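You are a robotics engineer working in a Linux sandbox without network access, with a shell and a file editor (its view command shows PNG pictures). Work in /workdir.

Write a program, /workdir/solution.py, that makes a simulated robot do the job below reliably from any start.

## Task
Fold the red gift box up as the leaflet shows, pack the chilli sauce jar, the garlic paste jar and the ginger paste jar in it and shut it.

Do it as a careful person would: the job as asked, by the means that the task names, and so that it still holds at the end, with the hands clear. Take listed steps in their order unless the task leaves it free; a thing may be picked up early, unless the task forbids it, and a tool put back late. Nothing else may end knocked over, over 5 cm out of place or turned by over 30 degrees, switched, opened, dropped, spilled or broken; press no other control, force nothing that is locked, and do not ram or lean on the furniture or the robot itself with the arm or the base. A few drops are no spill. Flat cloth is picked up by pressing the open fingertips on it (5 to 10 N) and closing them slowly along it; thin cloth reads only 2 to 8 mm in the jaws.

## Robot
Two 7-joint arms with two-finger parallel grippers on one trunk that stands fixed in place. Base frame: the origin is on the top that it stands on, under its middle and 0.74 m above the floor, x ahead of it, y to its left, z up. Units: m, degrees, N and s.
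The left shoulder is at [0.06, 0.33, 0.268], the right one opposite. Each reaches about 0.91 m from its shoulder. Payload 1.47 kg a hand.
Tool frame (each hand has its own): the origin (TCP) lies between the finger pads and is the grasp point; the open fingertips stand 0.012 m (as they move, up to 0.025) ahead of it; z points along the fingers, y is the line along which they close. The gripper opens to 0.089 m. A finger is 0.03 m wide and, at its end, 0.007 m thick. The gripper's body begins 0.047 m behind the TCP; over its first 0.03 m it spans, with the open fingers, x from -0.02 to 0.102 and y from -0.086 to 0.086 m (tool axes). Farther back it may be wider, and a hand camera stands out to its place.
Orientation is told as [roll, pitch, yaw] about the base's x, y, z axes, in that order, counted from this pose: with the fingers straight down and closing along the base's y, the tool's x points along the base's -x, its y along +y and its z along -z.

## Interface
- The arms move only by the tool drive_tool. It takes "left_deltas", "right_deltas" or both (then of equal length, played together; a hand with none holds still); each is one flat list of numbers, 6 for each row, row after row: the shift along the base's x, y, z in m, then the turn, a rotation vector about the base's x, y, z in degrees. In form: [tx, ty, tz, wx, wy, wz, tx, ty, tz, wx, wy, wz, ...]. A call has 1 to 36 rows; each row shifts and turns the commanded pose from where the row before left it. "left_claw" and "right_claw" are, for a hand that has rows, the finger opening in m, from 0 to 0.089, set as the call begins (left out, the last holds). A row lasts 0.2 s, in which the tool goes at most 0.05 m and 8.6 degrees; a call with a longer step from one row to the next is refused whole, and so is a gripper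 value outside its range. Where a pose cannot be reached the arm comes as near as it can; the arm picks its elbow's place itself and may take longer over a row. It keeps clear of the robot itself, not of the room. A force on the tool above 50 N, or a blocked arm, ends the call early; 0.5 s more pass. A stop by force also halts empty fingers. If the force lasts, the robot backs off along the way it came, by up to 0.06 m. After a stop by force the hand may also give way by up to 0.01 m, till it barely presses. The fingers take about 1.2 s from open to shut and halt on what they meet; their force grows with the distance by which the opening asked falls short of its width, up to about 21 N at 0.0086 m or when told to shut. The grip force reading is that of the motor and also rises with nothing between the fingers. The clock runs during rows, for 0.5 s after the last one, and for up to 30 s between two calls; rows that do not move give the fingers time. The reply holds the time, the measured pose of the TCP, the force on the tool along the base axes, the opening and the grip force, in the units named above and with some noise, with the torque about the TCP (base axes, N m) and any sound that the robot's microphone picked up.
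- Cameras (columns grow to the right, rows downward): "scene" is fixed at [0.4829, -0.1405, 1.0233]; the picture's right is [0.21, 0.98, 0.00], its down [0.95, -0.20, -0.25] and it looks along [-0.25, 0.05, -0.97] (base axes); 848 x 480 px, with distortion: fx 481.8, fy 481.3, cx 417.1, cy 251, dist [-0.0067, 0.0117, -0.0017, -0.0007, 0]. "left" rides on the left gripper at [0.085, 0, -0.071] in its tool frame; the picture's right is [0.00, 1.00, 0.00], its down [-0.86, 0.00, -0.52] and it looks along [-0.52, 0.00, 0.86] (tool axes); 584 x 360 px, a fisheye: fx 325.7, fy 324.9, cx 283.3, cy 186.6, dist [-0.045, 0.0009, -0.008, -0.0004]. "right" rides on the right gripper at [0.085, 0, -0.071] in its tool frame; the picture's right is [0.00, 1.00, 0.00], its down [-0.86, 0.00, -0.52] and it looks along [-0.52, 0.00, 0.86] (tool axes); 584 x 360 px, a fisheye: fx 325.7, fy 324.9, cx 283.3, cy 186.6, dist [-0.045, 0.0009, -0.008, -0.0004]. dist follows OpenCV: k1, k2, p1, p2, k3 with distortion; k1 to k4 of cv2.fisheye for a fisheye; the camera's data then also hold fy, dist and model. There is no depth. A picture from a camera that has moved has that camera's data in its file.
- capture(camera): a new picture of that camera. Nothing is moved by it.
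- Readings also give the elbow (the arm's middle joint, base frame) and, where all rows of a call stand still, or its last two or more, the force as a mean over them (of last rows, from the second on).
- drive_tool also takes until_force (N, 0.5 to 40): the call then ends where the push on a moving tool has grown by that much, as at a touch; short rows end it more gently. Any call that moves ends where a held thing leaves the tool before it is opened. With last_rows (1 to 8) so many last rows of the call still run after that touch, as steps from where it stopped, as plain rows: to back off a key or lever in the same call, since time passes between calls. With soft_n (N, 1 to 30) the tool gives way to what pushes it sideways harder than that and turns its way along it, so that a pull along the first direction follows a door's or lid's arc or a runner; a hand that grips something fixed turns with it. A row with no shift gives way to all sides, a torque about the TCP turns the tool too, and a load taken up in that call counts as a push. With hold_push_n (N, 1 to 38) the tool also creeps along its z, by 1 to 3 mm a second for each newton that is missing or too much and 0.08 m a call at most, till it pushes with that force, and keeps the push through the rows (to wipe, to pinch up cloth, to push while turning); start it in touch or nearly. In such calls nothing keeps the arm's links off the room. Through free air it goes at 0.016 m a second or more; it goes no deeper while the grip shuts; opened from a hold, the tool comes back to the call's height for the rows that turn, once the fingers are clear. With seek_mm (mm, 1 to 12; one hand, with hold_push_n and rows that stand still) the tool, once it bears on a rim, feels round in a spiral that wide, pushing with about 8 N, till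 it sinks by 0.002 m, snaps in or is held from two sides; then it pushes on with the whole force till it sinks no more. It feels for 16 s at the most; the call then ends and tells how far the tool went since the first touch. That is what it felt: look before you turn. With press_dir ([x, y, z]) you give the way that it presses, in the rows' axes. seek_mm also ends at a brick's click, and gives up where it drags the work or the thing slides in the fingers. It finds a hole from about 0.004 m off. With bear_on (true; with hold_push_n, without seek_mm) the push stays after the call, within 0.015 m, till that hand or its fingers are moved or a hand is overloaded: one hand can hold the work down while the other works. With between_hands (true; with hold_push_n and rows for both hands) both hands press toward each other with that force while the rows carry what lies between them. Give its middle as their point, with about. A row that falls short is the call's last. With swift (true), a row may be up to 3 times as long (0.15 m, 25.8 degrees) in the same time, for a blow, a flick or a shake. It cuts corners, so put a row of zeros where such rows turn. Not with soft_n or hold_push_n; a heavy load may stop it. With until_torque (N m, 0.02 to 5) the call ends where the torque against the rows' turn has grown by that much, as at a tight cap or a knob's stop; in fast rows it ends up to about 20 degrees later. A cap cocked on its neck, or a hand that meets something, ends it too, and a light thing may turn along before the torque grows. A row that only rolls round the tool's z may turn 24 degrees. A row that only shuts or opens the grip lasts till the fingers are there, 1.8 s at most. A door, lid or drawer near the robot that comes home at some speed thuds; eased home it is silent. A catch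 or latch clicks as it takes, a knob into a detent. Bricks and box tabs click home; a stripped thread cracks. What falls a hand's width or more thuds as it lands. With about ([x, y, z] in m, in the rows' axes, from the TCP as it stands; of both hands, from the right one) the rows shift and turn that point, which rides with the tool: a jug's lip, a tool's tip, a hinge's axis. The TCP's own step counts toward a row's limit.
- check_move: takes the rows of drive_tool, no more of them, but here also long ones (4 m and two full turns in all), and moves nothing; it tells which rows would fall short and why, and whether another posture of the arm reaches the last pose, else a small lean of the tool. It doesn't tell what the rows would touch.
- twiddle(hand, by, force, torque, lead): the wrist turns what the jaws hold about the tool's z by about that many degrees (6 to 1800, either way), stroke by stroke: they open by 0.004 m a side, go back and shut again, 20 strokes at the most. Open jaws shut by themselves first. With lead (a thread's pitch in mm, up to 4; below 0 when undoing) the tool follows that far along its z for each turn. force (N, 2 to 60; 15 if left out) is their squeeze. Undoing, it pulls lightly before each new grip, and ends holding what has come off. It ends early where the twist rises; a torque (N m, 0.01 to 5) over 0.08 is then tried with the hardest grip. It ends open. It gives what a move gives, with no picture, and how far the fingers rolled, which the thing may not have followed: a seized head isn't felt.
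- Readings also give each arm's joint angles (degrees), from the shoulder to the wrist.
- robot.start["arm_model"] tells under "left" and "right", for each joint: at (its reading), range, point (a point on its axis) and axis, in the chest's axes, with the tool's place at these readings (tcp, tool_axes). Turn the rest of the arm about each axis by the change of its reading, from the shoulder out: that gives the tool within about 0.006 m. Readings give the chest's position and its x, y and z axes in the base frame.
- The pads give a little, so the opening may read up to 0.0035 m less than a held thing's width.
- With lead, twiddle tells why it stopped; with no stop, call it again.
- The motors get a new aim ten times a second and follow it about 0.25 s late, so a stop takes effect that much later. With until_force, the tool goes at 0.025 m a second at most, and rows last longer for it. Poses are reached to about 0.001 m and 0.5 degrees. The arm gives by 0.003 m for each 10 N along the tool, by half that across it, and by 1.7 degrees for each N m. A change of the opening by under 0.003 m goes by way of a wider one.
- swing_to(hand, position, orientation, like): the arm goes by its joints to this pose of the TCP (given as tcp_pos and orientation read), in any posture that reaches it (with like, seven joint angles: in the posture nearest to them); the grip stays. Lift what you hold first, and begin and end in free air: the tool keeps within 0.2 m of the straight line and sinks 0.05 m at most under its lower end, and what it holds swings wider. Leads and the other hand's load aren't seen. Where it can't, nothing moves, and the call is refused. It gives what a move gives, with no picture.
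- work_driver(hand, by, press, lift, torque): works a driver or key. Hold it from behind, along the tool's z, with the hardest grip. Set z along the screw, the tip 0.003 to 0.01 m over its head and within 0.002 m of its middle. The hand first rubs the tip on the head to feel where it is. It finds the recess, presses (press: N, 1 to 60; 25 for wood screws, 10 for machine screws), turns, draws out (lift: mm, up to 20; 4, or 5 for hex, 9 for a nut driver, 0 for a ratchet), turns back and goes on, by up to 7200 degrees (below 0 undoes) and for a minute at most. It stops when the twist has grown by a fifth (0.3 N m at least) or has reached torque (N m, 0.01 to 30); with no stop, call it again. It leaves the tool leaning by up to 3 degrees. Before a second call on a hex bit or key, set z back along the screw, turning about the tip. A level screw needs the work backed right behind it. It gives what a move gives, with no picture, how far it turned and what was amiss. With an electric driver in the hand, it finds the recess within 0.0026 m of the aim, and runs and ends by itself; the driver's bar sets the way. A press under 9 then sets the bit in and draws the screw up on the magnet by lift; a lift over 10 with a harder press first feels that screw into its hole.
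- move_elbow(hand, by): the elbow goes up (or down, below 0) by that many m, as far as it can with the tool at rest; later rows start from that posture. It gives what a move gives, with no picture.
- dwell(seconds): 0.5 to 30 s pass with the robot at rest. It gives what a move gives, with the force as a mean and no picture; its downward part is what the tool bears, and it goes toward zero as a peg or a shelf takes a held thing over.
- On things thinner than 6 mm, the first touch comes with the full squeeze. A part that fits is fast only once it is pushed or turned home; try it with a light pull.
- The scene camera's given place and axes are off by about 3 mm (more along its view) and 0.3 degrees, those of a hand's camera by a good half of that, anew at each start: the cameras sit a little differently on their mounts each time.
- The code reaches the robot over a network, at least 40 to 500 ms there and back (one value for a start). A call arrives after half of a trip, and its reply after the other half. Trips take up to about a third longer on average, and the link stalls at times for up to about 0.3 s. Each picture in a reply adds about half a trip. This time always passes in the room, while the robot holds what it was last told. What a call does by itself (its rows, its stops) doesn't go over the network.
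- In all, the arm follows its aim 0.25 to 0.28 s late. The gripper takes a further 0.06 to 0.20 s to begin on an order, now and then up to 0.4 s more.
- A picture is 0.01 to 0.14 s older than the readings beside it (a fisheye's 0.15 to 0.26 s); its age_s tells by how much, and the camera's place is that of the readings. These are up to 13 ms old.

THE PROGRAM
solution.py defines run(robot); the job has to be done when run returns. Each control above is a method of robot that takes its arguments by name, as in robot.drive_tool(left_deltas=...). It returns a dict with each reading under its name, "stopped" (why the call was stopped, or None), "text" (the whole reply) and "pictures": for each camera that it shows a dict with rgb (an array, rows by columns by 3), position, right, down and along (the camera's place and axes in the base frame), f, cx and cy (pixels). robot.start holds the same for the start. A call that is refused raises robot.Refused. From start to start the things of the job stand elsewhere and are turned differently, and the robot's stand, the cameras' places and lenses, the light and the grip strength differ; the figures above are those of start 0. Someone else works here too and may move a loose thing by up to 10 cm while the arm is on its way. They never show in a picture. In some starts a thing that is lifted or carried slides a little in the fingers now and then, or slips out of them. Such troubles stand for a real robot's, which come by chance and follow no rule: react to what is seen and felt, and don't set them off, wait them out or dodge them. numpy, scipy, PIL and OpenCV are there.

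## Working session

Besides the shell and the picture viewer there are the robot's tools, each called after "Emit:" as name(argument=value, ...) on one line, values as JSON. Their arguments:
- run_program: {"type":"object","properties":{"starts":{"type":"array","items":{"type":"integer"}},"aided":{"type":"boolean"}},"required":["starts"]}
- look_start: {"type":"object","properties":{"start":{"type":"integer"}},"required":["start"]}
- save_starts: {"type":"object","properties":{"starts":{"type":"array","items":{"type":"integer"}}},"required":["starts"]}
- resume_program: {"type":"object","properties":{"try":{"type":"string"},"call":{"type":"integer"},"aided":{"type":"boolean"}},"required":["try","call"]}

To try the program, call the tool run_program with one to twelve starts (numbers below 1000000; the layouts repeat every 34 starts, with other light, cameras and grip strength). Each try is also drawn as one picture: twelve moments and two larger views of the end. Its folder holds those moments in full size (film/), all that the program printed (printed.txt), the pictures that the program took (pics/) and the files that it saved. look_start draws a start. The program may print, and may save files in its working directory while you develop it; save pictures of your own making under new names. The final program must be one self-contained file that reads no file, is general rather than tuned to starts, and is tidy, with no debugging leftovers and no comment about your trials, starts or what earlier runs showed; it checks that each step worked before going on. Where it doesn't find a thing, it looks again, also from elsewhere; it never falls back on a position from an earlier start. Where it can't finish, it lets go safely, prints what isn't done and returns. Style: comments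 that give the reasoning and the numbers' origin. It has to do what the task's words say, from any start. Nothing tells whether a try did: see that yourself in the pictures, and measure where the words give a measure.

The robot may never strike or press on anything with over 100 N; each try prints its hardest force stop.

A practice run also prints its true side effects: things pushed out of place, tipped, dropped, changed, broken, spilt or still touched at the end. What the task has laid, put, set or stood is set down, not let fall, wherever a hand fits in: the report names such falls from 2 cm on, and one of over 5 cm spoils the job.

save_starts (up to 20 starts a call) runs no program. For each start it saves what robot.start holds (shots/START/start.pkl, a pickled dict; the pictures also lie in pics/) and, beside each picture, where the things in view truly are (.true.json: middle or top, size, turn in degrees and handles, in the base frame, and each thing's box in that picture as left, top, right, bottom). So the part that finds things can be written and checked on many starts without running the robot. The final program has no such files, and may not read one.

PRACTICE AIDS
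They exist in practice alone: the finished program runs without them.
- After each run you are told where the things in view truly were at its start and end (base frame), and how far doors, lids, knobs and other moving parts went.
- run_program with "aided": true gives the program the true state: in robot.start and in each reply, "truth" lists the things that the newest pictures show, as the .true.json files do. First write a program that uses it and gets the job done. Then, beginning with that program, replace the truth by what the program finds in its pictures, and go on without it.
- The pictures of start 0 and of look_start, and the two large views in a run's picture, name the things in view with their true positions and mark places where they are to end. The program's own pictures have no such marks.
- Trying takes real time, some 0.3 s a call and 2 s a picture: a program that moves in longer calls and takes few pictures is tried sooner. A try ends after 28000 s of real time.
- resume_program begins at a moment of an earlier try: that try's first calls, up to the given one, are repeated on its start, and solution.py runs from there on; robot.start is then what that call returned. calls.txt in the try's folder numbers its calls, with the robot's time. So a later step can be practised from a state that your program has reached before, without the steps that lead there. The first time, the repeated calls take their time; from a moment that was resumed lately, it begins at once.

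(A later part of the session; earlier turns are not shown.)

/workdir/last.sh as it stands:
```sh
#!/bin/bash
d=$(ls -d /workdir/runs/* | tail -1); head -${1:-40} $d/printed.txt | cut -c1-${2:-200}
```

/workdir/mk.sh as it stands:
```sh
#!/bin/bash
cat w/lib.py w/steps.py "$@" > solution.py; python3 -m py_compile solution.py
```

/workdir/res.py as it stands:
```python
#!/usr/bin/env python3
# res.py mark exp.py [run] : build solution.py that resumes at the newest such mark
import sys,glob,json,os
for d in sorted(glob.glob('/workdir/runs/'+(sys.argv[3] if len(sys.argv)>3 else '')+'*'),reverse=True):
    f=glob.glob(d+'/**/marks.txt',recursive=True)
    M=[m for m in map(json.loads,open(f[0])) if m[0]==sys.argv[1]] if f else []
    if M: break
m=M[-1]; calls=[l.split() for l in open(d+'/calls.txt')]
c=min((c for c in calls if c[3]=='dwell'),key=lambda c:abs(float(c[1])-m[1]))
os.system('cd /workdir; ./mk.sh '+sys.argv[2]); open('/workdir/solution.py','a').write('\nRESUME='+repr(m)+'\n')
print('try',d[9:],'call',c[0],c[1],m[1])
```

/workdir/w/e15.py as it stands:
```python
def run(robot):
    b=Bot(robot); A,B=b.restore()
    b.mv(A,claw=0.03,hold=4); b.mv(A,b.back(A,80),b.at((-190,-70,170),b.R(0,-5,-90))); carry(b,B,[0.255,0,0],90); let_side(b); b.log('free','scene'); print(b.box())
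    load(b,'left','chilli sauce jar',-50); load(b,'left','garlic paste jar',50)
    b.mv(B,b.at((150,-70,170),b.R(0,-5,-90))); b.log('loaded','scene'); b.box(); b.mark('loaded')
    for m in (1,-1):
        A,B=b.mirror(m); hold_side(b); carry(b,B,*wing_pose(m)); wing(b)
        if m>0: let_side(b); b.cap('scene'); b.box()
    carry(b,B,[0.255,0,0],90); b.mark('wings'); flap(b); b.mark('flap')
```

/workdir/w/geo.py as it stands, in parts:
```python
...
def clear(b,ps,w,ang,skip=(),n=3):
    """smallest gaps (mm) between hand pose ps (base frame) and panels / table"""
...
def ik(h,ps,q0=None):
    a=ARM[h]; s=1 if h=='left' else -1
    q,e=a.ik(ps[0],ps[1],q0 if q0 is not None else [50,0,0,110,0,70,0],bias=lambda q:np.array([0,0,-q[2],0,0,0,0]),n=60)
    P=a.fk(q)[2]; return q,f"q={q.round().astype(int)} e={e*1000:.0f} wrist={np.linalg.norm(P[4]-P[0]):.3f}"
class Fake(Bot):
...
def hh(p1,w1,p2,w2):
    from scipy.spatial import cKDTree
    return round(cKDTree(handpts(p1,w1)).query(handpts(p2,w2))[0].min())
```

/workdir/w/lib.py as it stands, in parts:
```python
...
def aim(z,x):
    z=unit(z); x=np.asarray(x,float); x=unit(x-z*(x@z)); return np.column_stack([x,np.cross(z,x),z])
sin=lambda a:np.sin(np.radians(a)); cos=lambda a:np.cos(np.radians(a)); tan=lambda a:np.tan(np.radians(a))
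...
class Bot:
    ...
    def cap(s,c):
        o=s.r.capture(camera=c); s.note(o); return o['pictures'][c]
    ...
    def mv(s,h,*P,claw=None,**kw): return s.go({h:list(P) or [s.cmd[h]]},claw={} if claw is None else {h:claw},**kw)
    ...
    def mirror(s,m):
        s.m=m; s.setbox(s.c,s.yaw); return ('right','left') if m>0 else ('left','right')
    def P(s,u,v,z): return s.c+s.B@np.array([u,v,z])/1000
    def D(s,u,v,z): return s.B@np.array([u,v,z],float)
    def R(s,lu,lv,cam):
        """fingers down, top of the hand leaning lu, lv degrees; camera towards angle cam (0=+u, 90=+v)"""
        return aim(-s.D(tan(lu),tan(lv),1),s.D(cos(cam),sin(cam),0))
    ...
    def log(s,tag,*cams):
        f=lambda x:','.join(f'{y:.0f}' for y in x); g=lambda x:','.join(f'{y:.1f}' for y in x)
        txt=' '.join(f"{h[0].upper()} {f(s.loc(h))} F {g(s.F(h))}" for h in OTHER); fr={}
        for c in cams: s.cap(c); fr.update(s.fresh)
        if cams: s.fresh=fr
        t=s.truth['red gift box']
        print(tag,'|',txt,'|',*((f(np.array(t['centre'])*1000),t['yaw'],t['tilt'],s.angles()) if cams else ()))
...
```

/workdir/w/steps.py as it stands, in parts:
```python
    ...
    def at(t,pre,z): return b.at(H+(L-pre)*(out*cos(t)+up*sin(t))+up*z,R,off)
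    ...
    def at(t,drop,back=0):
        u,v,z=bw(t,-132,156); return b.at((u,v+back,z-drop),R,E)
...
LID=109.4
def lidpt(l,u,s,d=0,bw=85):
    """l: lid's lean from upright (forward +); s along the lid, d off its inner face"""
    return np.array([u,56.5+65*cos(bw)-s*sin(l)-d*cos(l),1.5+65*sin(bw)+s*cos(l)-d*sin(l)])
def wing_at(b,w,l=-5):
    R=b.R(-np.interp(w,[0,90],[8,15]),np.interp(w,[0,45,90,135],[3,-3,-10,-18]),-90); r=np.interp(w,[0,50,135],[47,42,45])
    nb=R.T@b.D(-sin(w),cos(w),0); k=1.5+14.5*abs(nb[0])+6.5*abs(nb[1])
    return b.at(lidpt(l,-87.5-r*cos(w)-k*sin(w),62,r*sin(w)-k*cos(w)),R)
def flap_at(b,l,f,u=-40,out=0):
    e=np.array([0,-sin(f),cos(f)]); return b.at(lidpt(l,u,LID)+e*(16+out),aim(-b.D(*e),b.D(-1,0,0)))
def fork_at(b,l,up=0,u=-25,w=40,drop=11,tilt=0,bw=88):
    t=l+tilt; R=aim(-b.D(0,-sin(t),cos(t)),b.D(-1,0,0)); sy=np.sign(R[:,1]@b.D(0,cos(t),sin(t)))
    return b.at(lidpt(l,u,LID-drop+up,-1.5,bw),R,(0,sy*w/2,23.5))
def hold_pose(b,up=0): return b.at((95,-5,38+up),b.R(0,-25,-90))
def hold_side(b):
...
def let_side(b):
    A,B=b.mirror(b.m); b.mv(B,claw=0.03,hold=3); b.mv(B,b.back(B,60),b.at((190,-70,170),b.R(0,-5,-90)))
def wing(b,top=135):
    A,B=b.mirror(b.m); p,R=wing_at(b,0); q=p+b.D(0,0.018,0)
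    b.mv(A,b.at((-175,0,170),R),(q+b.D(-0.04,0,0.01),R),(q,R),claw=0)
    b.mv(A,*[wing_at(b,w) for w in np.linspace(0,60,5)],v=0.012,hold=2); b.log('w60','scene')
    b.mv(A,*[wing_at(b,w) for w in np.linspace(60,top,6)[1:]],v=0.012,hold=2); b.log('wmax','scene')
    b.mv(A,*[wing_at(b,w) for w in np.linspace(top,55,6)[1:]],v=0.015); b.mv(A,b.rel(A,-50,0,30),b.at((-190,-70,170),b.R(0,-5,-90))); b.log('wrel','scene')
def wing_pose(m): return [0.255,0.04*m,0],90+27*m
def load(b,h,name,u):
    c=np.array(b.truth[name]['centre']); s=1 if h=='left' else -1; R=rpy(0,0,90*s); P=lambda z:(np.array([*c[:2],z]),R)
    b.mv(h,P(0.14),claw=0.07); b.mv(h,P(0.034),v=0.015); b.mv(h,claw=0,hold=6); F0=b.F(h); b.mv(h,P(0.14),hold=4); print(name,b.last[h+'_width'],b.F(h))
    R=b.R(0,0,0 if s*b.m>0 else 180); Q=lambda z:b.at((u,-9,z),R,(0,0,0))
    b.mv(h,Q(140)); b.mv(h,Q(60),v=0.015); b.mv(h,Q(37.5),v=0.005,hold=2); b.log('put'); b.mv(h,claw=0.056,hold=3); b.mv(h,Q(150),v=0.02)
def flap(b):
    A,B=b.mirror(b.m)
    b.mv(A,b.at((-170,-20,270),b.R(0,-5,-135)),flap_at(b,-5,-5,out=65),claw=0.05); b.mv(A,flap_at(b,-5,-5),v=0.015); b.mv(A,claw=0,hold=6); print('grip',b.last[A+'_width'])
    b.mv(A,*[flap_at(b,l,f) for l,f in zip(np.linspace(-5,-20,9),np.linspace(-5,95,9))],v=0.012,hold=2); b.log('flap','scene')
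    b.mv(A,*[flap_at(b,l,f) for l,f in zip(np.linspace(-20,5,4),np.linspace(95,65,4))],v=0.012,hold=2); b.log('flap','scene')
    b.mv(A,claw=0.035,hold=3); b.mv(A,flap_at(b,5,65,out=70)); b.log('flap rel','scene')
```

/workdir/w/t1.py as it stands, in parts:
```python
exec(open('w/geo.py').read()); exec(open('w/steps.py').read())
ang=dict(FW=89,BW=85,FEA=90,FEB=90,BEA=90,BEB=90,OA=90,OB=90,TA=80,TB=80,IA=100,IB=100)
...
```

```bash
cd /workdir; ./last.sh 14 220
```

```text
free | L 189,-68,170 F 1.3,0.6,-0.2 R -171,-128,169 F 0.7,-0.3,-0.6 | 256,1,2 90.0 0 LFE=90 LIW=97 LOW=90 LWT=82 RBE=90 RFE=90 RIW=99 RLW=1 ROW=90 RWT=80
(array([0.2557, 0.0007, 0.    ]), np.float64(90.2058151039498))
chilli sauce jar 0.0459 [-0.2793  0.191  -0.92  ]
put | L -50,-9,14 F 0.2,0.4,1.1 R -172,-126,169 F -0.0,0.0,0.1 |
garlic paste jar 0.0002 [-0.3885  0.4114  0.25  ]
put | L 49,-7,14 F -0.3,-0.1,0.0 R -172,-126,169 F -0.2,0.2,0.1 |
SHORT left [-0.0534 -0.0793 -0.0345] [156.1, -116.0, -54.8, 140.7, -79.5, 130.6, -175.7] 
loaded | L 70,-18,135 F 0.0,0.4,0.7 R -172,-126,169 F 0.2,0.6,-0.5 | 254,1,2 91.0 0 BW=83 FW=86 LFE=90 LWT=82 LID=-2 RBE=90 RFE=90 RIW=99 RLW=1 ROW=90 RWT=80
SHORT left [-0.0513 -0.0791 -0.0249] [152.9, -115.6, -75.0, 135.5, -77.3, 111.1, -175.3] 
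SHORT left [-0.055  -0.0799  0.0133] [152.1, -115.9, -77.2, 136.4, -79.1, 110.2, -175.3] 
SHORT left [-0.0548 -0.0796  0.0131] [152.0, -116.0, -77.2, 136.4, -79.1, 110.2, -175.4] 
grip 0.0001
SHORT left [-0.0554 -0.0814  0.015 ] [133.5, -103.6, -85.2, 154.6, -77.0, 89.3, -151.5] 
w60 | L 47,80,52 F -0.1,0.0,0.0 R -123,37,132 F 0.1,-0.3,-0.3 | 220,11,2 106.0 0 BW=83 FW=85 LWT=82 LID=-2 RBE=90 RFE=90 RIW=99 RLW=1 ROW=90 RWT=80
```

```bash
cd /workdir
python3 - <<'E'
s=open('w/steps.py').read()
s=s.replace("b.mv(h,P(0.14),claw=0.07); b.mv(h,P(0.034),v=0.015)","b.mv(h,P(0.14),claw=0.07); b.cap('scene'); b.cap(h); c=np.array(b.truth[name]['centre']); b.mv(h,P(0.12)); b.mv(h,P(0.034),v=0.015)")
s=s.replace("R=b.R(0,0,0 if s*b.m>0 else 180)","R=b.R(0,0,180 if s*b.m>0 else 0)")
open('w/steps.py','w').write(s)
E
sed -i 's/for m in (1,-1):/for m in (-1,1):/; s/if m>0: let_side/if m<0: let_side/' w/e15.py
./res.py side2 w/e15.py 044
```

```text
try runs/044_start7 call 238 465.9 465.9
```

Emit:
resume_program(try="runs/044_start7", call=238, aided=true)

```text
start 7: the program ran to its end; ended at 617 s after 73 calls; force stops 0; side effects: gift right side is still touched; gift right inner is still touched; picture: runs/046_start7/film.png
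truly, at the start (base frame, m): red gift box middle [0.271, 0.104, 0.002], turned 108.0 degrees; chilli sauce jar middle [0.332, 0.442, 0.02], turned 41.0 degrees; red gift box inside top [0.267, 0.103, 0.003], turned 108.0 degrees; garlic paste jar middle [0.227, 0.437, 0.02], turned 171.0 degrees; ginger paste jar middle [0.085, -0.189, 0.02], turned -48.0 degrees; red gift box left front ear middle [0.392, 0.018, 0.002], turned to -0.0 degrees (shut 90.0, open 0.0); red gift box left wall top middle [0.323, -0.054, 0.002], turned to 0.0 degrees (shut 90.0, open 0.0); red gift box left outer wall middle [0.312, -0.02, 0.002], turned to -0.0 degrees (shut 90.0, open 0.0); red gift box left inner wall middle [0.335, -0.088, 0.002], turned to 0.0 degrees (shut 90.0, open 0.0); red gift box front wall middle [0.355, 0.132, 0.002], turned to 0.0 degrees (shut 90.0, open 0.0); red gift box left back ear middle [0.226, -0.037, 0.002], turned to 0.0 degrees (shut 90.0, open 0.0); red gift box right inner wall middle [0.207, 0.296, 0.002], turned to 0.0 degrees (shut 90.0, open 0.0); red gift box right front ear middle [0.316, 0.246, 0.002], turned to -0.0 degrees (shut 90.0, open 0.0); red gift box right wall top middle [0.218, 0.263, 0.002], turned to 0.0 degrees (shut 90.0, open 0.0); red gift box back wall middle [0.186, 0.076, 0.002], turned to -0.0 degrees (shut 90.0, open 0.0); red gift box right outer wall middle [0.23, 0.228, 0.002], turned to -0.0 degrees (shut 90.0, open 0.0)
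truly, at the end (base frame, m): red gift box middle [0.258, 0.0, 0.002], turned 90.0 degrees; chilli sauce jar middle [0.265, -0.051, 0.023], turned 39.0 degrees; red gift box inside top [0.254, 0.0, 0.004], turned 90.0 degrees; garlic paste jar middle [0.295, 0.462, 0.02], turned 172.0 degrees; ginger paste jar middle [0.085, -0.189, 0.02], turned -48.0 degrees; red gift box right wall top middle [0.259, 0.095, 0.067], turned to 94.2 degrees (shut 90.0, open 0.0); red gift box right outer wall middle [0.259, 0.098, 0.035], turned to 89.6 degrees (shut 90.0, open 0.0); red gift box right inner wall middle [0.259, 0.092, 0.035], turned to 86.3 degrees (shut 90.0, open 0.0); red gift box right front ear middle [0.292, 0.095, 0.035], turned to 89.5 degrees (shut 90.0, open 0.0); red gift box right back ear middle [0.224, 0.095, 0.036], turned to 89.5 degrees (shut 90.0, open 0.0); red gift box right lid wing middle [0.206, 0.107, 0.123], turned to 33.1 degrees (shut 90.0, open 0.0); red gift box tuck flap middle [0.218, -0.001, 0.184], turned to 78.2 degrees (shut 90.0, open 0.0); red gift box front wall middle [0.317, 0.0, 0.034], turned to 86.5 degrees (shut 90.0, open 0.0); red gift box back wall middle [0.199, 0.0, 0.035], turned to 84.9 degrees (shut 90.0, open 0.0); red gift box lid middle [0.193, -0.001, 0.122], turned to 1.6 degrees (shut 90.0, open 0.0); red gift box left lid wing middle [0.193, -0.112, 0.121], turned to 1.1 degrees (shut 90.0, open 0.0)
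truly, parts that move: red gift box left front ear turns from 90 (shut) to 0 (open) degrees: -0 at the start, -0 to 90.1 on the way, 89.5 at the end; red gift box left wall top turns from 90 (shut) to 0 (open) degrees: 0 at the start, 0 to 82.1 on the way, 81.8 at the end; red gift box left outer wall turns from 90 (shut) to 0 (open) degrees: -0 at the start, -0 to 90.4 on the way, 89.6 at the end; red gift box left inner wall turns from 90 (shut) to 0 (open) degrees: 0 at the start, 0 to 98.5 on the way, 97.6 at the end; red gift box front wall turns from 90 (shut) to 0 (open) degrees: 0 at the start, 0 to 88.7 on the way, 86.5 at the end; red gift box left back ear turns from 90 (shut) to 0 (open) degrees: 0 at the start, 0 to 89.6 on the way, 89.5 at the end; red gift box right inner wall turns from 90 (shut) to 0 (open) degrees: 0 at the start, 0 to 99.6 on the way, 86.3 at the end; red gift box right front ear turns from 90 (shut) to 0 (open) degrees: -0 at the start, -0 to 89.6 on the way, 89.5 at the end
free | L 190,-68,171 F 0.5,-0.4,0.0 R -171,-128,170 F -0.2,0.3,0.7 | 255,0,2 90.0 0 LBE=90 LFE=90 LIW=97 LOW=90 LWT=82 RBE=90 RFE=90 RIW=99 RLW=1 ROW=90 RWT=81
(array([0.255 , 0.0003, 0.    ]), np.float64(90.0))
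chilli sauce jar 0.0462 [-0.09  0.17 -0.79]
put | L -48,-10,14 F -0.4,-0.0,-0.4 R -171,-128,170 F 0.2,-0.2,-0.3 |
garlic paste jar 0.0 [-0.17 -0.06  0.22]
put | L 52,-9,14 F 0.1,-0.2,0.1 R -171,-128,170 F 0.1,-0.3,0.0 |
loaded | L 154,-71,172 F 1.2,-0.2,-0.3 R -171,-128,170 F 0.2,0.1,0.2 | 256,0,2 90.0 0 BW=83 FW=86 LFE=90 LIW=97 LOW=90 LWT=82 LID=-2 RBE=90 RIW=99 RLW=1 ROW=90 RWT=81
grip 0.0095
w60 | L -123,39,133 F -2.0,2.0,-0.3 R 94,-6,39 F 2.3,-1.7,0.4 | 259,-40,4 62.0 1 BW=91 FW=86 LFE=90 LIW=98 LOW=90 LWT=82 LID=9 RBE=90 RLW=26 RWT=81
wmax | L -80,17,148 F -35.5,3.9,25.5 R 102,-6,38 F 24.8,-6.8,7.0 | 255,-41,18 63.0 10 FW=86 LFE=90 LIW=98 LOW=90 LWT=82 RBE=90 RIW=86 RLW=77 ROW=90 RWT=95
wrel | L -191,-69,173 F -0.7,0.8,-0.3 R 94,-6,39 F 1.4,-0.6,1.7 | 256,-39,2 63.0 0 BW=91 FW=86 LFE=90 LIW=98 LOW=90 LWT=82 LID=8 RLW=39 RWT=94 TF=1
grip 0.0094
w60 | L 96,-7,40 F 1.6,-2.0,0.3 R -119,38,132 F -1.0,2.2,-0.2 | 260,43,2 118.0 0 BW=91 FW=86 LIW=98 LLW=10 LOW=90 LWT=82 LID=16 RBE=90 RFE=90 RIW=87 RLW=39 RWT=93
wmax | L 96,-7,40 F 3.4,-3.8,0.3 R -67,26,133 F -2.9,3.2,1.9 | 263,45,2 120.0 0 BW=91 FW=86 LIW=98 LLW=1 LOW=90 LWT=82 LID=26 RBE=90 RFE=90 RIW=86 RLW=35 RWT=95
wrel | L 96,-7,40 F 0.0,0.1,-0.6 R -189,-71,172 F 0.8,-0.7,-0.1 | 258,43,2 117.0 0 BW=91 FW=86 LFE=90 LIW=98 LLW=1 LWT=82 LID=11 RBE=90 RIW=86 RLW=33 RWT=95
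grip 0.0
flap | L 95,-6,40 F -0.7,0.5,-1.5 R -39,82,172 F -0.9,-0.7,6.9 | 259,0,2 90.0 1 BW=85 FW=86 LIW=98 LLW=1 LWT=82 LID=-13 RBE=90 RIW=86 RLW=33 RWT=94 TF=144
flap | L 95,-6,41 F 0.0,-0.2,-0.5 R -40,38,184 F 0.3,-0.1,1.0 | 258,0,2 90.0 0 BW=85 FW=86 LIW=98 LLW=1 LWT=82 LID=5 RBE=90 RIW=86 RLW=33 RWT=94 TF=94
flap rel | L 95,-6,41 F -1.0,-0.3,-0.9 R -41,-26,213 F -1.1,0.6,0.1 | 258,0,2 90.0 0 BW=85 FW=86 LLW=1 LWT=82 LID=2 RBE=90 RIW=86 RLW=33 ROW=90 RWT=94 TF=78
```

```bash
cd /workdir; ./last.sh 8 220
```

```text
free | L 190,-68,171 F 0.5,-0.4,0.0 R -171,-128,170 F -0.2,0.3,0.7 | 255,0,2 90.0 0 LBE=90 LFE=90 LIW=97 LOW=90 LWT=82 RBE=90 RFE=90 RIW=99 RLW=1 ROW=90 RWT=81
(array([0.255 , 0.0003, 0.    ]), np.float64(90.0))
chilli sauce jar 0.0462 [-0.09  0.17 -0.79]
put | L -48,-10,14 F -0.4,-0.0,-0.4 R -171,-128,170 F 0.2,-0.2,-0.3 |
garlic paste jar 0.0 [-0.17 -0.06  0.22]
put | L 52,-9,14 F 0.1,-0.2,0.1 R -171,-128,170 F 0.1,-0.3,0.0 |
loaded | L 154,-71,172 F 1.2,-0.2,-0.3 R -171,-128,170 F 0.2,0.1,0.2 | 256,0,2 90.0 0 BW=83 FW=86 LFE=90 LIW=97 LOW=90 LWT=82 LID=-2 RBE=90 RIW=99 RLW=1 ROW=90 RWT=81
grip 0.0095
```

```bash
cd /workdir
grep -n "" runs/046_start7/calls.txt | sed -n '255,268p' | cut -c1-150; ls runs/046_start7/pics | head -20
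python3 - <<'E'
s=open('w/steps.py').read()
i=s.index("def wing_at"); j=s.index("def flap_at")
s=s[:i]+'''def wing_at(b,w,up=0,hw=None,l=-2):
    hw=w if hw is None else hw; e=lambda w:np.array([-cos(w),-sin(w),0])
    R=aim(-b.D(*(e(hw)*tan(9)+[0,0,1])),b.D(*e(hw)))
    return b.at(lidpt(l,-87.5,66+up,0,87)+e(w)*36,R)
'''+s[j:]
i=s.index("def wing(b"); j=s.index("def wing_pose")
s=s[:i]+'''def wing(b,top=130):
    A,B=b.mirror(b.m)
    b.mv(A,b.at((-165,-10,200),b.R(0,-5,-125)),wing_at(b,-5,50,25),claw=0.06); b.mv(A,wing_at(b,-5,0,25),v=0.015); b.mv(A,wing_at(b,20,0,25),claw=0,v=0.003,hold=3); print('grip',b.last[A+'_width'])
    b.mv(A,*[wing_at(b,w) for w in np.linspace(25,top,8)],v=0.012,hold=2); b.log('wmax','scene')
    b.mv(A,*[wing_at(b,w) for w in np.linspace(top,72,5)[1:]],v=0.015); b.mv(A,claw=0.03,hold=3); b.mv(A,wing_at(b,72,50),b.at((-180,-50,200),b.R(0,-5,-90))); b.log('wrel','scene')
'''+s[j:]
s=s.replace("b.mv(h,P(0.14),claw=0.07); b.cap('scene'); b.cap(h); c=np.array(b.truth[name]['centre']); b.mv(h,P(0.12)); b.mv(h,P(0.034),v=0.015)",
"""b.mv(h,P(0.14),claw=0.07)
    for z in (0.12,0.09,0.075):
        b.cap('scene'); b.cap(h); c=np.array(b.truth[name]['centre']); print(name in b.fresh,c); b.mv(h,P(z),hold=2)
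    b.mv(h,P(0.034),v=0.015)""")
s=s.replace("flap_at(b,-5,-5,out=65),claw=0.05)","flap_at(b,-5,-5,out=65),claw=0.064)")
s+='''def shut(b):
    A,B=b.mirror(b.m)
    b.mv(A,b.at((-25,-10,240),fork_at(b,25)[1]),fork_at(b,-4,45,w=44),claw=0.044); b.mv(A,fork_at(b,-4,w=44),v=0.008,hold=2); b.log('fork','scene')
    let_side(b)
    l0=-4
    for l in (15,30,45,58,66):
        b.mv(A,*[fork_at(b,x,w=44) for x in np.linspace(l0,l,4)[1:]],v=0.008,hold=2); l0=l; b.log(f'l{l}','scene')
'''
open('w/steps.py','w').write(s)
E
cat > w/t1.py <<'E'
exec(open('w/geo.py').read()); exec(open('w/steps.py').read())
ang=dict(FW=89,BW=87,FEA=90,FEB=90,BEA=90,BEB=90,OA=90,OB=90,TA=80,TB=80,IA=100,IB=100,LID=1)
b=Fake([0.255,0.04],117,1); A,B=b.mirror(1)
print(clear(b,wing_at(b,-5,0,25),60,ang),'|',clear(b,wing_at(b,-5,0,25),60,{**ang,'BW':83,'LID':-2}),'|',clear(b,wing_at(b,-5,0,25),60,{**ang,'BW':91,'LID':2}),ik(A,wing_at(b,-5,0,25))[1])
for w in (25,60,90,130): print('wing',w,clear(b,wing_at(b,w),3,{**ang,'WA':w}),hh(wing_at(b,w),3,hold_pose(b),10),ik(A,wing_at(b,w))[1])
E
python3 w/t1.py
```

```text
255:255 501.7 s drive_tool
256:256 503.9 s drive_tool
257:257 508.2 s drive_tool
258:258 508.5 s capture
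259:259 509.0 s capture
260:260 510.2 s drive_tool
261:261 512.3 s drive_tool
262:262 515.5 s drive_tool
263:263 518.0 s drive_tool
264:264 521.6 s drive_tool
265:265 523.7 s drive_tool
266:266 525.9 s drive_tool
267:267 528.4 s drive_tool
268:268 530.4 s drive_tool
288_scene.json
288_scene.png
290_scene.json
290_scene.png
291_left.json
291_left.png
303_scene.json
303_scene.png
304_left.json
304_left.png
315_scene.json
315_scene.png
323_scene.json
323_scene.png
325_scene.json
325_scene.png
328_scene.json
328_scene.png
331_scene.json
331_scene.png
TF/block:0 WA/fing-:17 LID/fing-:20 | TF/block:8 WA/fing+:9 LID/tip-:32 | WA/fing-:6 TF/body:7 LID/fing-:11 q=[ 44 -28   0 155  11  54  75] e=0 wrist=0.266
wing 25 WA/fing+:-1 TF/block:2 LID/fing+:20 136 q=[ 43 -23   0 152  11  53  74] e=0 wrist=0.282
wing 60 WA/fing+:-1 TF/block:1 LID/fing+:20 109 q=[ 46 -15   0 144   8  57  44] e=0 wrist=0.323
wing 90 TF/block:-1 WA/fing+:0 LID/fing+:20 82 q=[ 51 -10   0 139   4  59  21] e=0 wrist=0.345
wing 130 TF/body0:-7 WA/fing-:-1 LID/lnk1-:5 13 q=[ 58  -9   0 138  -2  60  -8] e=0 wrist=0.352
```

```bash
cd /workdir; sed -i 's/def hold_pose(b,up=0): return b.at((95,-5,38+up),b.R(0,-25,-90))/def hold_pose(b,up=0): return b.at((95,2-0.5*up,42+up),b.R(0,-35,-90))/; s/e(hw)\*tan(9)/e(hw)*tan(13)/; s/+e(w)\*36,R)/+e(w)*37,R)/' w/steps.py; cat >> w/t1.py <<'E'
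for up in (0,20,50): print('hold',clear(b,hold_pose(b,up),34,{**ang,'WB':70},skip=('OB','TB','IB','FEB','BEB')),ik(B,hold_pose(b,up))[1])
E
python3 w/t1.py; sed -i "s/flap(b); b.mark('flap')/flap(b); b.mark('flap'); shut(b); b.mark('shut')/" w/e15.py; ./res.py side2 w/e15.py 044
```

```text
TF/block:6 WA/tip-:17 LID/fing-:21 | WA/fing+:9 TF/block:17 LID/tip-:32 | WA/fing-:6 LID/fing-:13 TF/body:16 q=[ 41 -27   0 155  16  55  69] e=0 wrist=0.269
wing 25 WA/fing+:-1 TF/block:11 LID/tip+:21 146 q=[ 41 -22   0 151  16  54  69] e=0 wrist=0.286
wing 60 WA/fing+:-1 TF/block:10 LID/fing+:22 116 q=[ 44 -12   0 141  11  60  41] e=0 wrist=0.336
wing 90 WA/fing+:0 TF/block:8 LID/fing+:22 87 q=[ 50  -7   0 135   6  64  20] e=0 wrist=0.363
wing 130 TF/body0:-5 WA/fing-:-1 LID/lnk2-:6 13 q=[ 58  -5   0 134  -2  65  -8] e=0 wrist=0.371
hold FW/lnk3+:15 WB/block:18 floor/tip+:31 q=[ 30  -6   0 157  36  56  29] e=0 wrist=0.259
hold FW/fing+:21 WB/fing-:29 floor/tip+:51 q=[ 27  -8   0 155  33  60  31] e=0 wrist=0.267
hold WB/fing-:25 FW/fing+:27 LID/tip+:71 q=[ 24 -12   0 152  29  66  33] e=0 wrist=0.282
try runs/044_start7 call 238 465.9 465.9
```

Emit:
resume_program(try="runs/044_start7", call=238, aided=true)

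```text
start 7: the program ran to its end; ended at 668 s after 104 calls; force stops 0; side effects: gift front is still touched; picture: runs/047_start7/film.png
truly, at the start (base frame, m): red gift box middle [0.271, 0.104, 0.002], turned 108.0 degrees; chilli sauce jar middle [0.332, 0.442, 0.02], turned 41.0 degrees; red gift box inside top [0.267, 0.103, 0.003], turned 108.0 degrees; garlic paste jar middle [0.227, 0.437, 0.02], turned 171.0 degrees; ginger paste jar middle [0.085, -0.189, 0.02], turned -48.0 degrees; red gift box left front ear middle [0.392, 0.018, 0.002], turned to -0.0 degrees (shut 90.0, open 0.0); red gift box left wall top middle [0.323, -0.054, 0.002], turned to 0.0 degrees (shut 90.0, open 0.0); red gift box left outer wall middle [0.312, -0.02, 0.002], turned to -0.0 degrees (shut 90.0, open 0.0); red gift box left inner wall middle [0.335, -0.088, 0.002], turned to 0.0 degrees (shut 90.0, open 0.0); red gift box front wall middle [0.355, 0.132, 0.002], turned to 0.0 degrees (shut 90.0, open 0.0); red gift box left back ear middle [0.226, -0.037, 0.002], turned to 0.0 degrees (shut 90.0, open 0.0); red gift box right inner wall middle [0.207, 0.296, 0.002], turned to 0.0 degrees (shut 90.0, open 0.0); red gift box right front ear middle [0.316, 0.246, 0.002], turned to -0.0 degrees (shut 90.0, open 0.0); red gift box right wall top middle [0.218, 0.263, 0.002], turned to 0.0 degrees (shut 90.0, open 0.0); red gift box back wall middle [0.186, 0.076, 0.002], turned to -0.0 degrees (shut 90.0, open 0.0); red gift box right outer wall middle [0.23, 0.228, 0.002], turned to -0.0 degrees (shut 90.0, open 0.0)
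truly, at the end (base frame, m): red gift box middle [0.251, 0.0, 0.002], turned 89.0 degrees; chilli sauce jar middle [0.259, -0.047, 0.023], turned 40.0 degrees; garlic paste jar middle [0.263, 0.049, 0.023], turned 169.0 degrees; ginger paste jar middle [0.085, -0.189, 0.02], turned -48.0 degrees; red gift box front wall middle [0.31, -0.001, 0.034], turned to 85.7 degrees (shut 90.0, open 0.0); red gift box left front ear middle [0.283, -0.096, 0.034], turned to 89.5 degrees (shut 90.0, open 0.0); red gift box left wall top middle [0.249, -0.095, 0.066], turned to 93.8 degrees (shut 90.0, open 0.0); red gift box left inner wall middle [0.249, -0.091, 0.034], turned to 85.6 degrees (shut 90.0, open 0.0); red gift box left outer wall middle [0.249, -0.098, 0.034], turned to 89.6 degrees (shut 90.0, open 0.0); red gift box left lid wing middle [0.216, -0.096, 0.119], turned to 66.0 degrees (shut 90.0, open 0.0); red gift box lid middle [0.196, 0.001, 0.121], turned to 9.5 degrees (shut 90.0, open 0.0); red gift box tuck flap middle [0.229, 0.001, 0.185], turned to 64.6 degrees (shut 90.0, open 0.0); red gift box right wall top middle [0.254, 0.095, 0.066], turned to 93.8 degrees (shut 90.0, open 0.0); red gift box back wall middle [0.193, 0.002, 0.034], turned to 86.3 degrees (shut 90.0, open 0.0); red gift box right inner wall middle [0.254, 0.091, 0.034], turned to 85.5 degrees (shut 90.0, open 0.0); red gift box right outer wall middle [0.254, 0.099, 0.034], turned to 89.6 degrees (shut 90.0, open 0.0)
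truly, parts that move: red gift box left front ear turns from 90 (shut) to 0 (open) degrees: -0 at the start, -0 to 89.6 on the way, 89.5 at the end; red gift box left wall top turns from 90 (shut) to 0 (open) degrees: 0 at the start, 0 to 95.5 on the way, 93.8 at the end; red gift box left outer wall turns from 90 (shut) to 0 (open) degrees: -0 at the start, -0 to 89.9 on the way, 89.6 at the end; red gift box left inner wall turns from 90 (shut) to 0 (open) degrees: 0 at the start, 0 to 98.4 on the way, 85.6 at the end; red gift box front wall turns from 90 (shut) to 0 (open) degrees: 0 at the start, 0 to 88.7 on the way, 85.7 at the end; red gift box left back ear turns from 90 (shut) to 0 (open) degrees: 0 at the start, 0 to 89.6 on the way, 89.5 at the end; red gift box right inner wall turns from 90 (shut) to 0 (open) degrees: 0 at the start, 0 to 99.8 on the way, 85.5 at the end; red gift box right front ear turns from 90 (shut) to 0 (open) degrees: -0 at the start, -0 to 89.6 on the way, 89.5 at the end
170 F -0.2,-0.3,0.1 |
True [0.227 0.437 0.02 ]
True [0.227 0.437 0.02 ]
True [0.295 0.462 0.02 ]
garlic paste jar 0.0451 [-0.04  0.35 -0.74]
put | L 52,-11,15 F 0.2,0.1,-0.3 R -171,-128,170 F 0.1,-0.4,0.0 |
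loaded | L 150,-72,172 F -0.3,0.1,0.0 R -171,-128,170 F -0.3,0.3,0.4 | 256,0,2 90.0 0 BW=83 FW=86 LFE=90 LIW=97 LOW=90 LWT=82 LID=-2 RBE=90 RIW=99 RLW=1 ROW=90 RWT=81
grip 0.0092
grip 0.0034
wmax | L -64,33,133 F 1.1,-0.1,0.1 R 94,2,42 F -1.4,-0.2,3.2 | 255,-38,2 62.0 0 BW=84 FW=86 LFE=90 LIW=98 LOW=90 LWT=82 LID=4 RLW=129 RWT=81
wrel | L -183,-51,202 F 0.2,-0.0,0.5 R 94,2,42 F -0.5,-1.4,2.8 | 254,-38,2 63.0 0 BW=84 FW=86 LFE=90 LIW=98 LOW=90 LWT=82 LID=1 RIW=99 RLW=69 RWT=81
grip 0.0094
grip 0.0032
wmax | L 94,0,43 F 2.5,-0.5,0.1 R -65,33,134 F -2.8,0.5,3.8 | 257,40,2 117.0 0 BW=85 FW=86 LBE=90 LLW=130 LWT=82 LID=5 RBE=90 RFE=90 RIW=100 RLW=69 RWT=81 TF=-2
wrel | L 94,0,43 F 0.3,0.1,0.5 R -178,-52,202 F -0.9,0.4,-1.4 | 257,39,2 117.0 0 BW=85 FW=86 LFE=90 LIW=98 LLW=69 LWT=82 LID=1 RBE=90 RIW=100 RLW=69 RWT=81 TF=-1
grip 0.0028
flap | L 96,2,43 F 1.9,2.3,0.1 R -41,81,169 F -0.4,-1.7,3.7 | 254,1,2 89.0 0 BW=83 FW=86 LIW=98 LLW=69 LOW=90 LWT=82 LID=-10 RBE=90 RIW=100 RLW=68 RWT=80 TF=112
flap | L 96,0,43 F 3.3,-0.5,0.0 R -41,38,183 F -3.4,1.0,1.0 | 256,2,2 90.0 0 BW=84 FW=86 LIW=98 LLW=69 LOW=90 LWT=82 LID=10 RBE=90 RIW=100 RLW=68 RWT=80 TF=61
flap rel | L 96,1,43 F 0.2,0.6,-0.2 R -40,-27,213 F 0.6,-0.5,0.0 | 256,0,2 90.0 0 BW=84 FW=86 LIW=98 LLW=69 LWT=82 LID=2 RBE=90 RIW=100 RLW=68 RWT=80 TF=60
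fork | L 96,1,43 F -0.2,0.1,-0.2 R -24,44,170 F -0.6,-0.1,8.4 | 256,0,2 90.0 0 BW=84 FW=86 LIW=98 LLW=69 LOW=90 LWT=82 LID=8 RBE=90 RIW=100 RLW=68 RWT=80 TF=96
l15 | L 190,-72,172 F -0.1,0.3,-0.1 R -24,12,160 F -2.8,1.9,10.7 | 256,0,2 90.0 0 BW=86 FW=86 LFE=90 LIW=88 LLW=68 LOW=90 LWT=92 LID=24 RIW=89 RLW=68 RWT=92 TF=96
l30 | L 190,-72,172 F 0.0,-0.1,-0.0 R -23,-5,152 F -5.8,10.4,28.5 | 256,1,2 90.0 0 BW=86 FW=86 LFE=89 LIW=85 LLW=66 LOW=90 LWT=96 LID=26 RIW=85 RLW=66 RWT=95 TF=100
l45 | L 190,-72,172 F -0.6,0.1,0.1 R -25,-25,121 F -0.0,-0.5,3.0 | 251,0,2 88.0 0 BW=86 FW=86 LFE=90 LIW=86 LLW=66 LOW=90 LWT=94 LID=25 RIW=85 RLW=65 RWT=95 TF=112
l58 | L 190,-72,172 F 0.2,-0.1,-0.2 R -26,-35,99 F -0.1,-0.2,-0.3 | 251,0,2 88.0 0 BW=86 FW=86 LFE=90 LIW=86 LLW=66 LOW=90 LWT=94 LID=10 RIW=85 RLW=65 RWT=95 TF=65
l66 | L 190,-72,172 F -0.2,0.2,0.0 R -25,-39,87 F -0.6,0.5,2.5 | 251,0,2 89.0 0 BW=86 FW=86 LFE=90 LIW=86 LLW=66 LOW=90 LWT=94 LID=10 RIW=86 RLW=65 RWT=94 TF=65
```

```bash
cd /workdir; ./last.sh 16 220
```

```text
free | L 190,-68,171 F 0.5,-0.4,0.0 R -171,-128,170 F -0.2,0.3,0.7 | 255,0,2 90.0 0 LBE=90 LFE=90 LIW=97 LOW=90 LWT=82 RBE=90 RFE=90 RIW=99 RLW=1 ROW=90 RWT=81
(array([0.255 , 0.0003, 0.    ]), np.float64(90.0))
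True [0.332 0.442 0.02 ]
True [0.332 0.442 0.02 ]
True [0.332 0.442 0.02 ]
chilli sauce jar 0.0461 [-0.22  0.54 -0.78]
put | L -49,-10,14 F -0.5,0.4,1.1 R -171,-128,170 F -0.2,-0.3,0.1 |
True [0.227 0.437 0.02 ]
True [0.227 0.437 0.02 ]
True [0.295 0.462 0.02 ]
garlic paste jar 0.0451 [-0.04  0.35 -0.74]
put | L 52,-11,15 F 0.2,0.1,-0.3 R -171,-128,170 F 0.1,-0.4,0.0 |
loaded | L 150,-72,172 F -0.3,0.1,0.0 R -171,-128,170 F -0.3,0.3,0.4 | 256,0,2 90.0 0 BW=83 FW=86 LFE=90 LIW=97 LOW=90 LWT=82 LID=-2 RBE=90 RIW=99 RLW=1 ROW=90 RWT=81
grip 0.0092
grip 0.0034
wmax | L -64,33,133 F 1.1,-0.1,0.1 R 94,2,42 F -1.4,-0.2,3.2 | 255,-38,2 62.0 0 BW=84 FW=86 LFE=90 LIW=98 LOW=90 LWT=82 LID=4 RLW=129 RWT=81
```

```bash
cd /workdir
cat >> w/steps.py <<'E'
def wings_at(b,w,l=0,hw=None,out=0,lean=30,r=35,s=70,bw=87):
    """poses of both hands on their wings"""
    hw=w if hw is None else hw; up=np.array([0,-sin(l),cos(l)]); n=np.array([0,-cos(l),-sin(l)]); P={}
    for h,sg in zip(b.mirror(b.m),(-1,1)):
        e=lambda w:np.array([sg*cos(w),0,0])+n*sin(w); ax=up*cos(lean)+e(hw)*sin(lean)
        P[h]=b.at(lidpt(l,sg*87.5,s,0,bw)+e(w)*r+ax*out,aim(-b.D(*ax),b.D(*e(hw))))
    return P
E
cat > w/t1.py <<'E'
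exec(open('w/geo.py').read()); exec(open('w/steps.py').read())
ang=dict(FW=87,BW=84,FEA=90,FEB=90,BEA=90,BEB=90,OA=90,OB=90,TA=80,TB=80,IA=100,IB=100,LID=2,TF=60)
b=Fake([0.255,0.0],90,1); A,B=b.mirror(1)
for hw,lean,w,r,s,op in ((40,30,0,38,66,60),(40,30,0,38,66,50),(35,35,0,36,66,50),(30,35,0,36,66,50),(30,30,5,36,66,50)):
  print(hw,lean,w,op)
  for out in (0,20,50):
    ps=wings_at(b,w,-4,hw,out,lean,r,s,84)[A]; print('  ',out,clear(b,ps,op,ang),ik(A,ps)[1])
for w,l,lean in ((40,0,30),(65,0,30),(92,0,30),(92,0,35),(92,35,30),(92,42,30)):
    P=wings_at(b,w,l,lean=lean); print(w,l,lean,clear(b,P[A],3,{**ang,'BW':87,'LID':l+3,'WA':w},skip=('WA',)),'|',clear(b,P[A],22,{**ang,'BW':87,'LID':l+3,'WA':w},skip=('WA',),n=1),hh(P[A],22,P[B],22),ik(A,P[A])[1])
E
python3 w/t1.py
```

```text
40 30 0 60
   0 WA/tip-:15 TF/lnk3-:17 LID/tip-:18 q=[ 32 -48   0 171  31  62  65] e=0 wrist=0.188
   20 WA/tip+:17 TF/lnk2-:21 LID/tip-:27 q=[ 28 -49   0 168  30  67  64] e=0 wrist=0.200
   50 TF/fing-:28 WA/tip+:33 LID/tip-:43 q=[ 24 -51   0 164  28  74  63] e=0 wrist=0.221
40 30 0 50
   0 WA/tip-:10 LID/tip-:16 TF/lnk3-:17 q=[ 32 -48   0 171  31  62  65] e=0 wrist=0.188
   20 WA/tip+:12 TF/lnk3-:21 LID/tip-:26 q=[ 28 -49   0 168  30  67  64] e=0 wrist=0.200
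   50 WA/tip+:29 TF/fing-:31 LID/tip-:42 q=[ 24 -51   0 164  28  74  63] e=0 wrist=0.221
35 35 0 50
   0 WA/fing+:12 LID/tip-:18 TF/lnk3-:26 q=[ 27 -48   0 172  37  64  62] e=0 wrist=0.179
   20 WA/tip+:12 LID/tip-:29 TF/lnk2-:31 q=[ 23 -50   0 170  35  69  61] e=0 wrist=0.191
   50 WA/tip+:28 TF/fing-:37 LID/tip-:46 q=[ 17 -51   0 166  33  76  60] e=0 wrist=0.211
30 35 0 50
   0 WA/fing+:14 LID/tip-:20 TF/lnk3-:31 q=[ 27 -53   0 175  38  63  67] e=0 wrist=0.165
   20 WA/fing+:14 LID/tip-:31 TF/fing-:35 q=[ 22 -55   0 173  36  68  66] e=0 wrist=0.177
   50 WA/tip+:28 TF/fing-:41 LID/tip-:48 q=[ 16 -56   0 169  34  76  64] e=0 wrist=0.197
30 30 5 50
   0 WA/fing+:11 LID/tip-:22 TF/lnk3-:27 q=[ 32 -54   0 174  33  60  74] e=0 wrist=0.168
   20 WA/tip+:11 LID/tip-:31 TF/lnk2-:31 q=[ 28 -56   0 172  31  65  74] e=0 wrist=0.179
   50 WA/tip+:27 TF/fing-:36 LID/tip-:46 q=[ 23 -58   0 168  30  73  72] e=0 wrist=0.200
40 0 30 TF/lnk3-:20 LID/tip+:21 OA/tip-:64 | TF/lnk3-:20 172 q=[ 29 -34   0 162  33  63  60] e=0 wrist=0.232
65 0 30 TF/body0:5 LID/tip+:21 IA/tip-:60 | TF/body0:5 108 q=[ 33 -19   0 149  27  69  43] e=0 wrist=0.297
92 0 30 TF/body0:-1 LID/tip+:21 IA/tip+:60 | TF/lnk3-:-2 51 q=[ 40  -8   0 138  19  75  29] e=0 wrist=0.353
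92 0 35 TF/body0:2 LID/tip-:21 IA/tip+:59 | TF/body0:2 51 q=[ 38  -3   0 134  20  79  27] e=0 wrist=0.368
92 35 30 TF/body0:-1 IA/tip+:21 LID/tip+:21 | TF/lnk3-:-2 51 q=[ 28  31   0 109  25 102  16] e=0 wrist=0.476
92 42 30 TF/body0:-1 IA/tip+:12 TA/tip+:12 | TF/lnk3-:-2 51 q=[ 27  38   0 103  26 107  15] e=0 wrist=0.498
```

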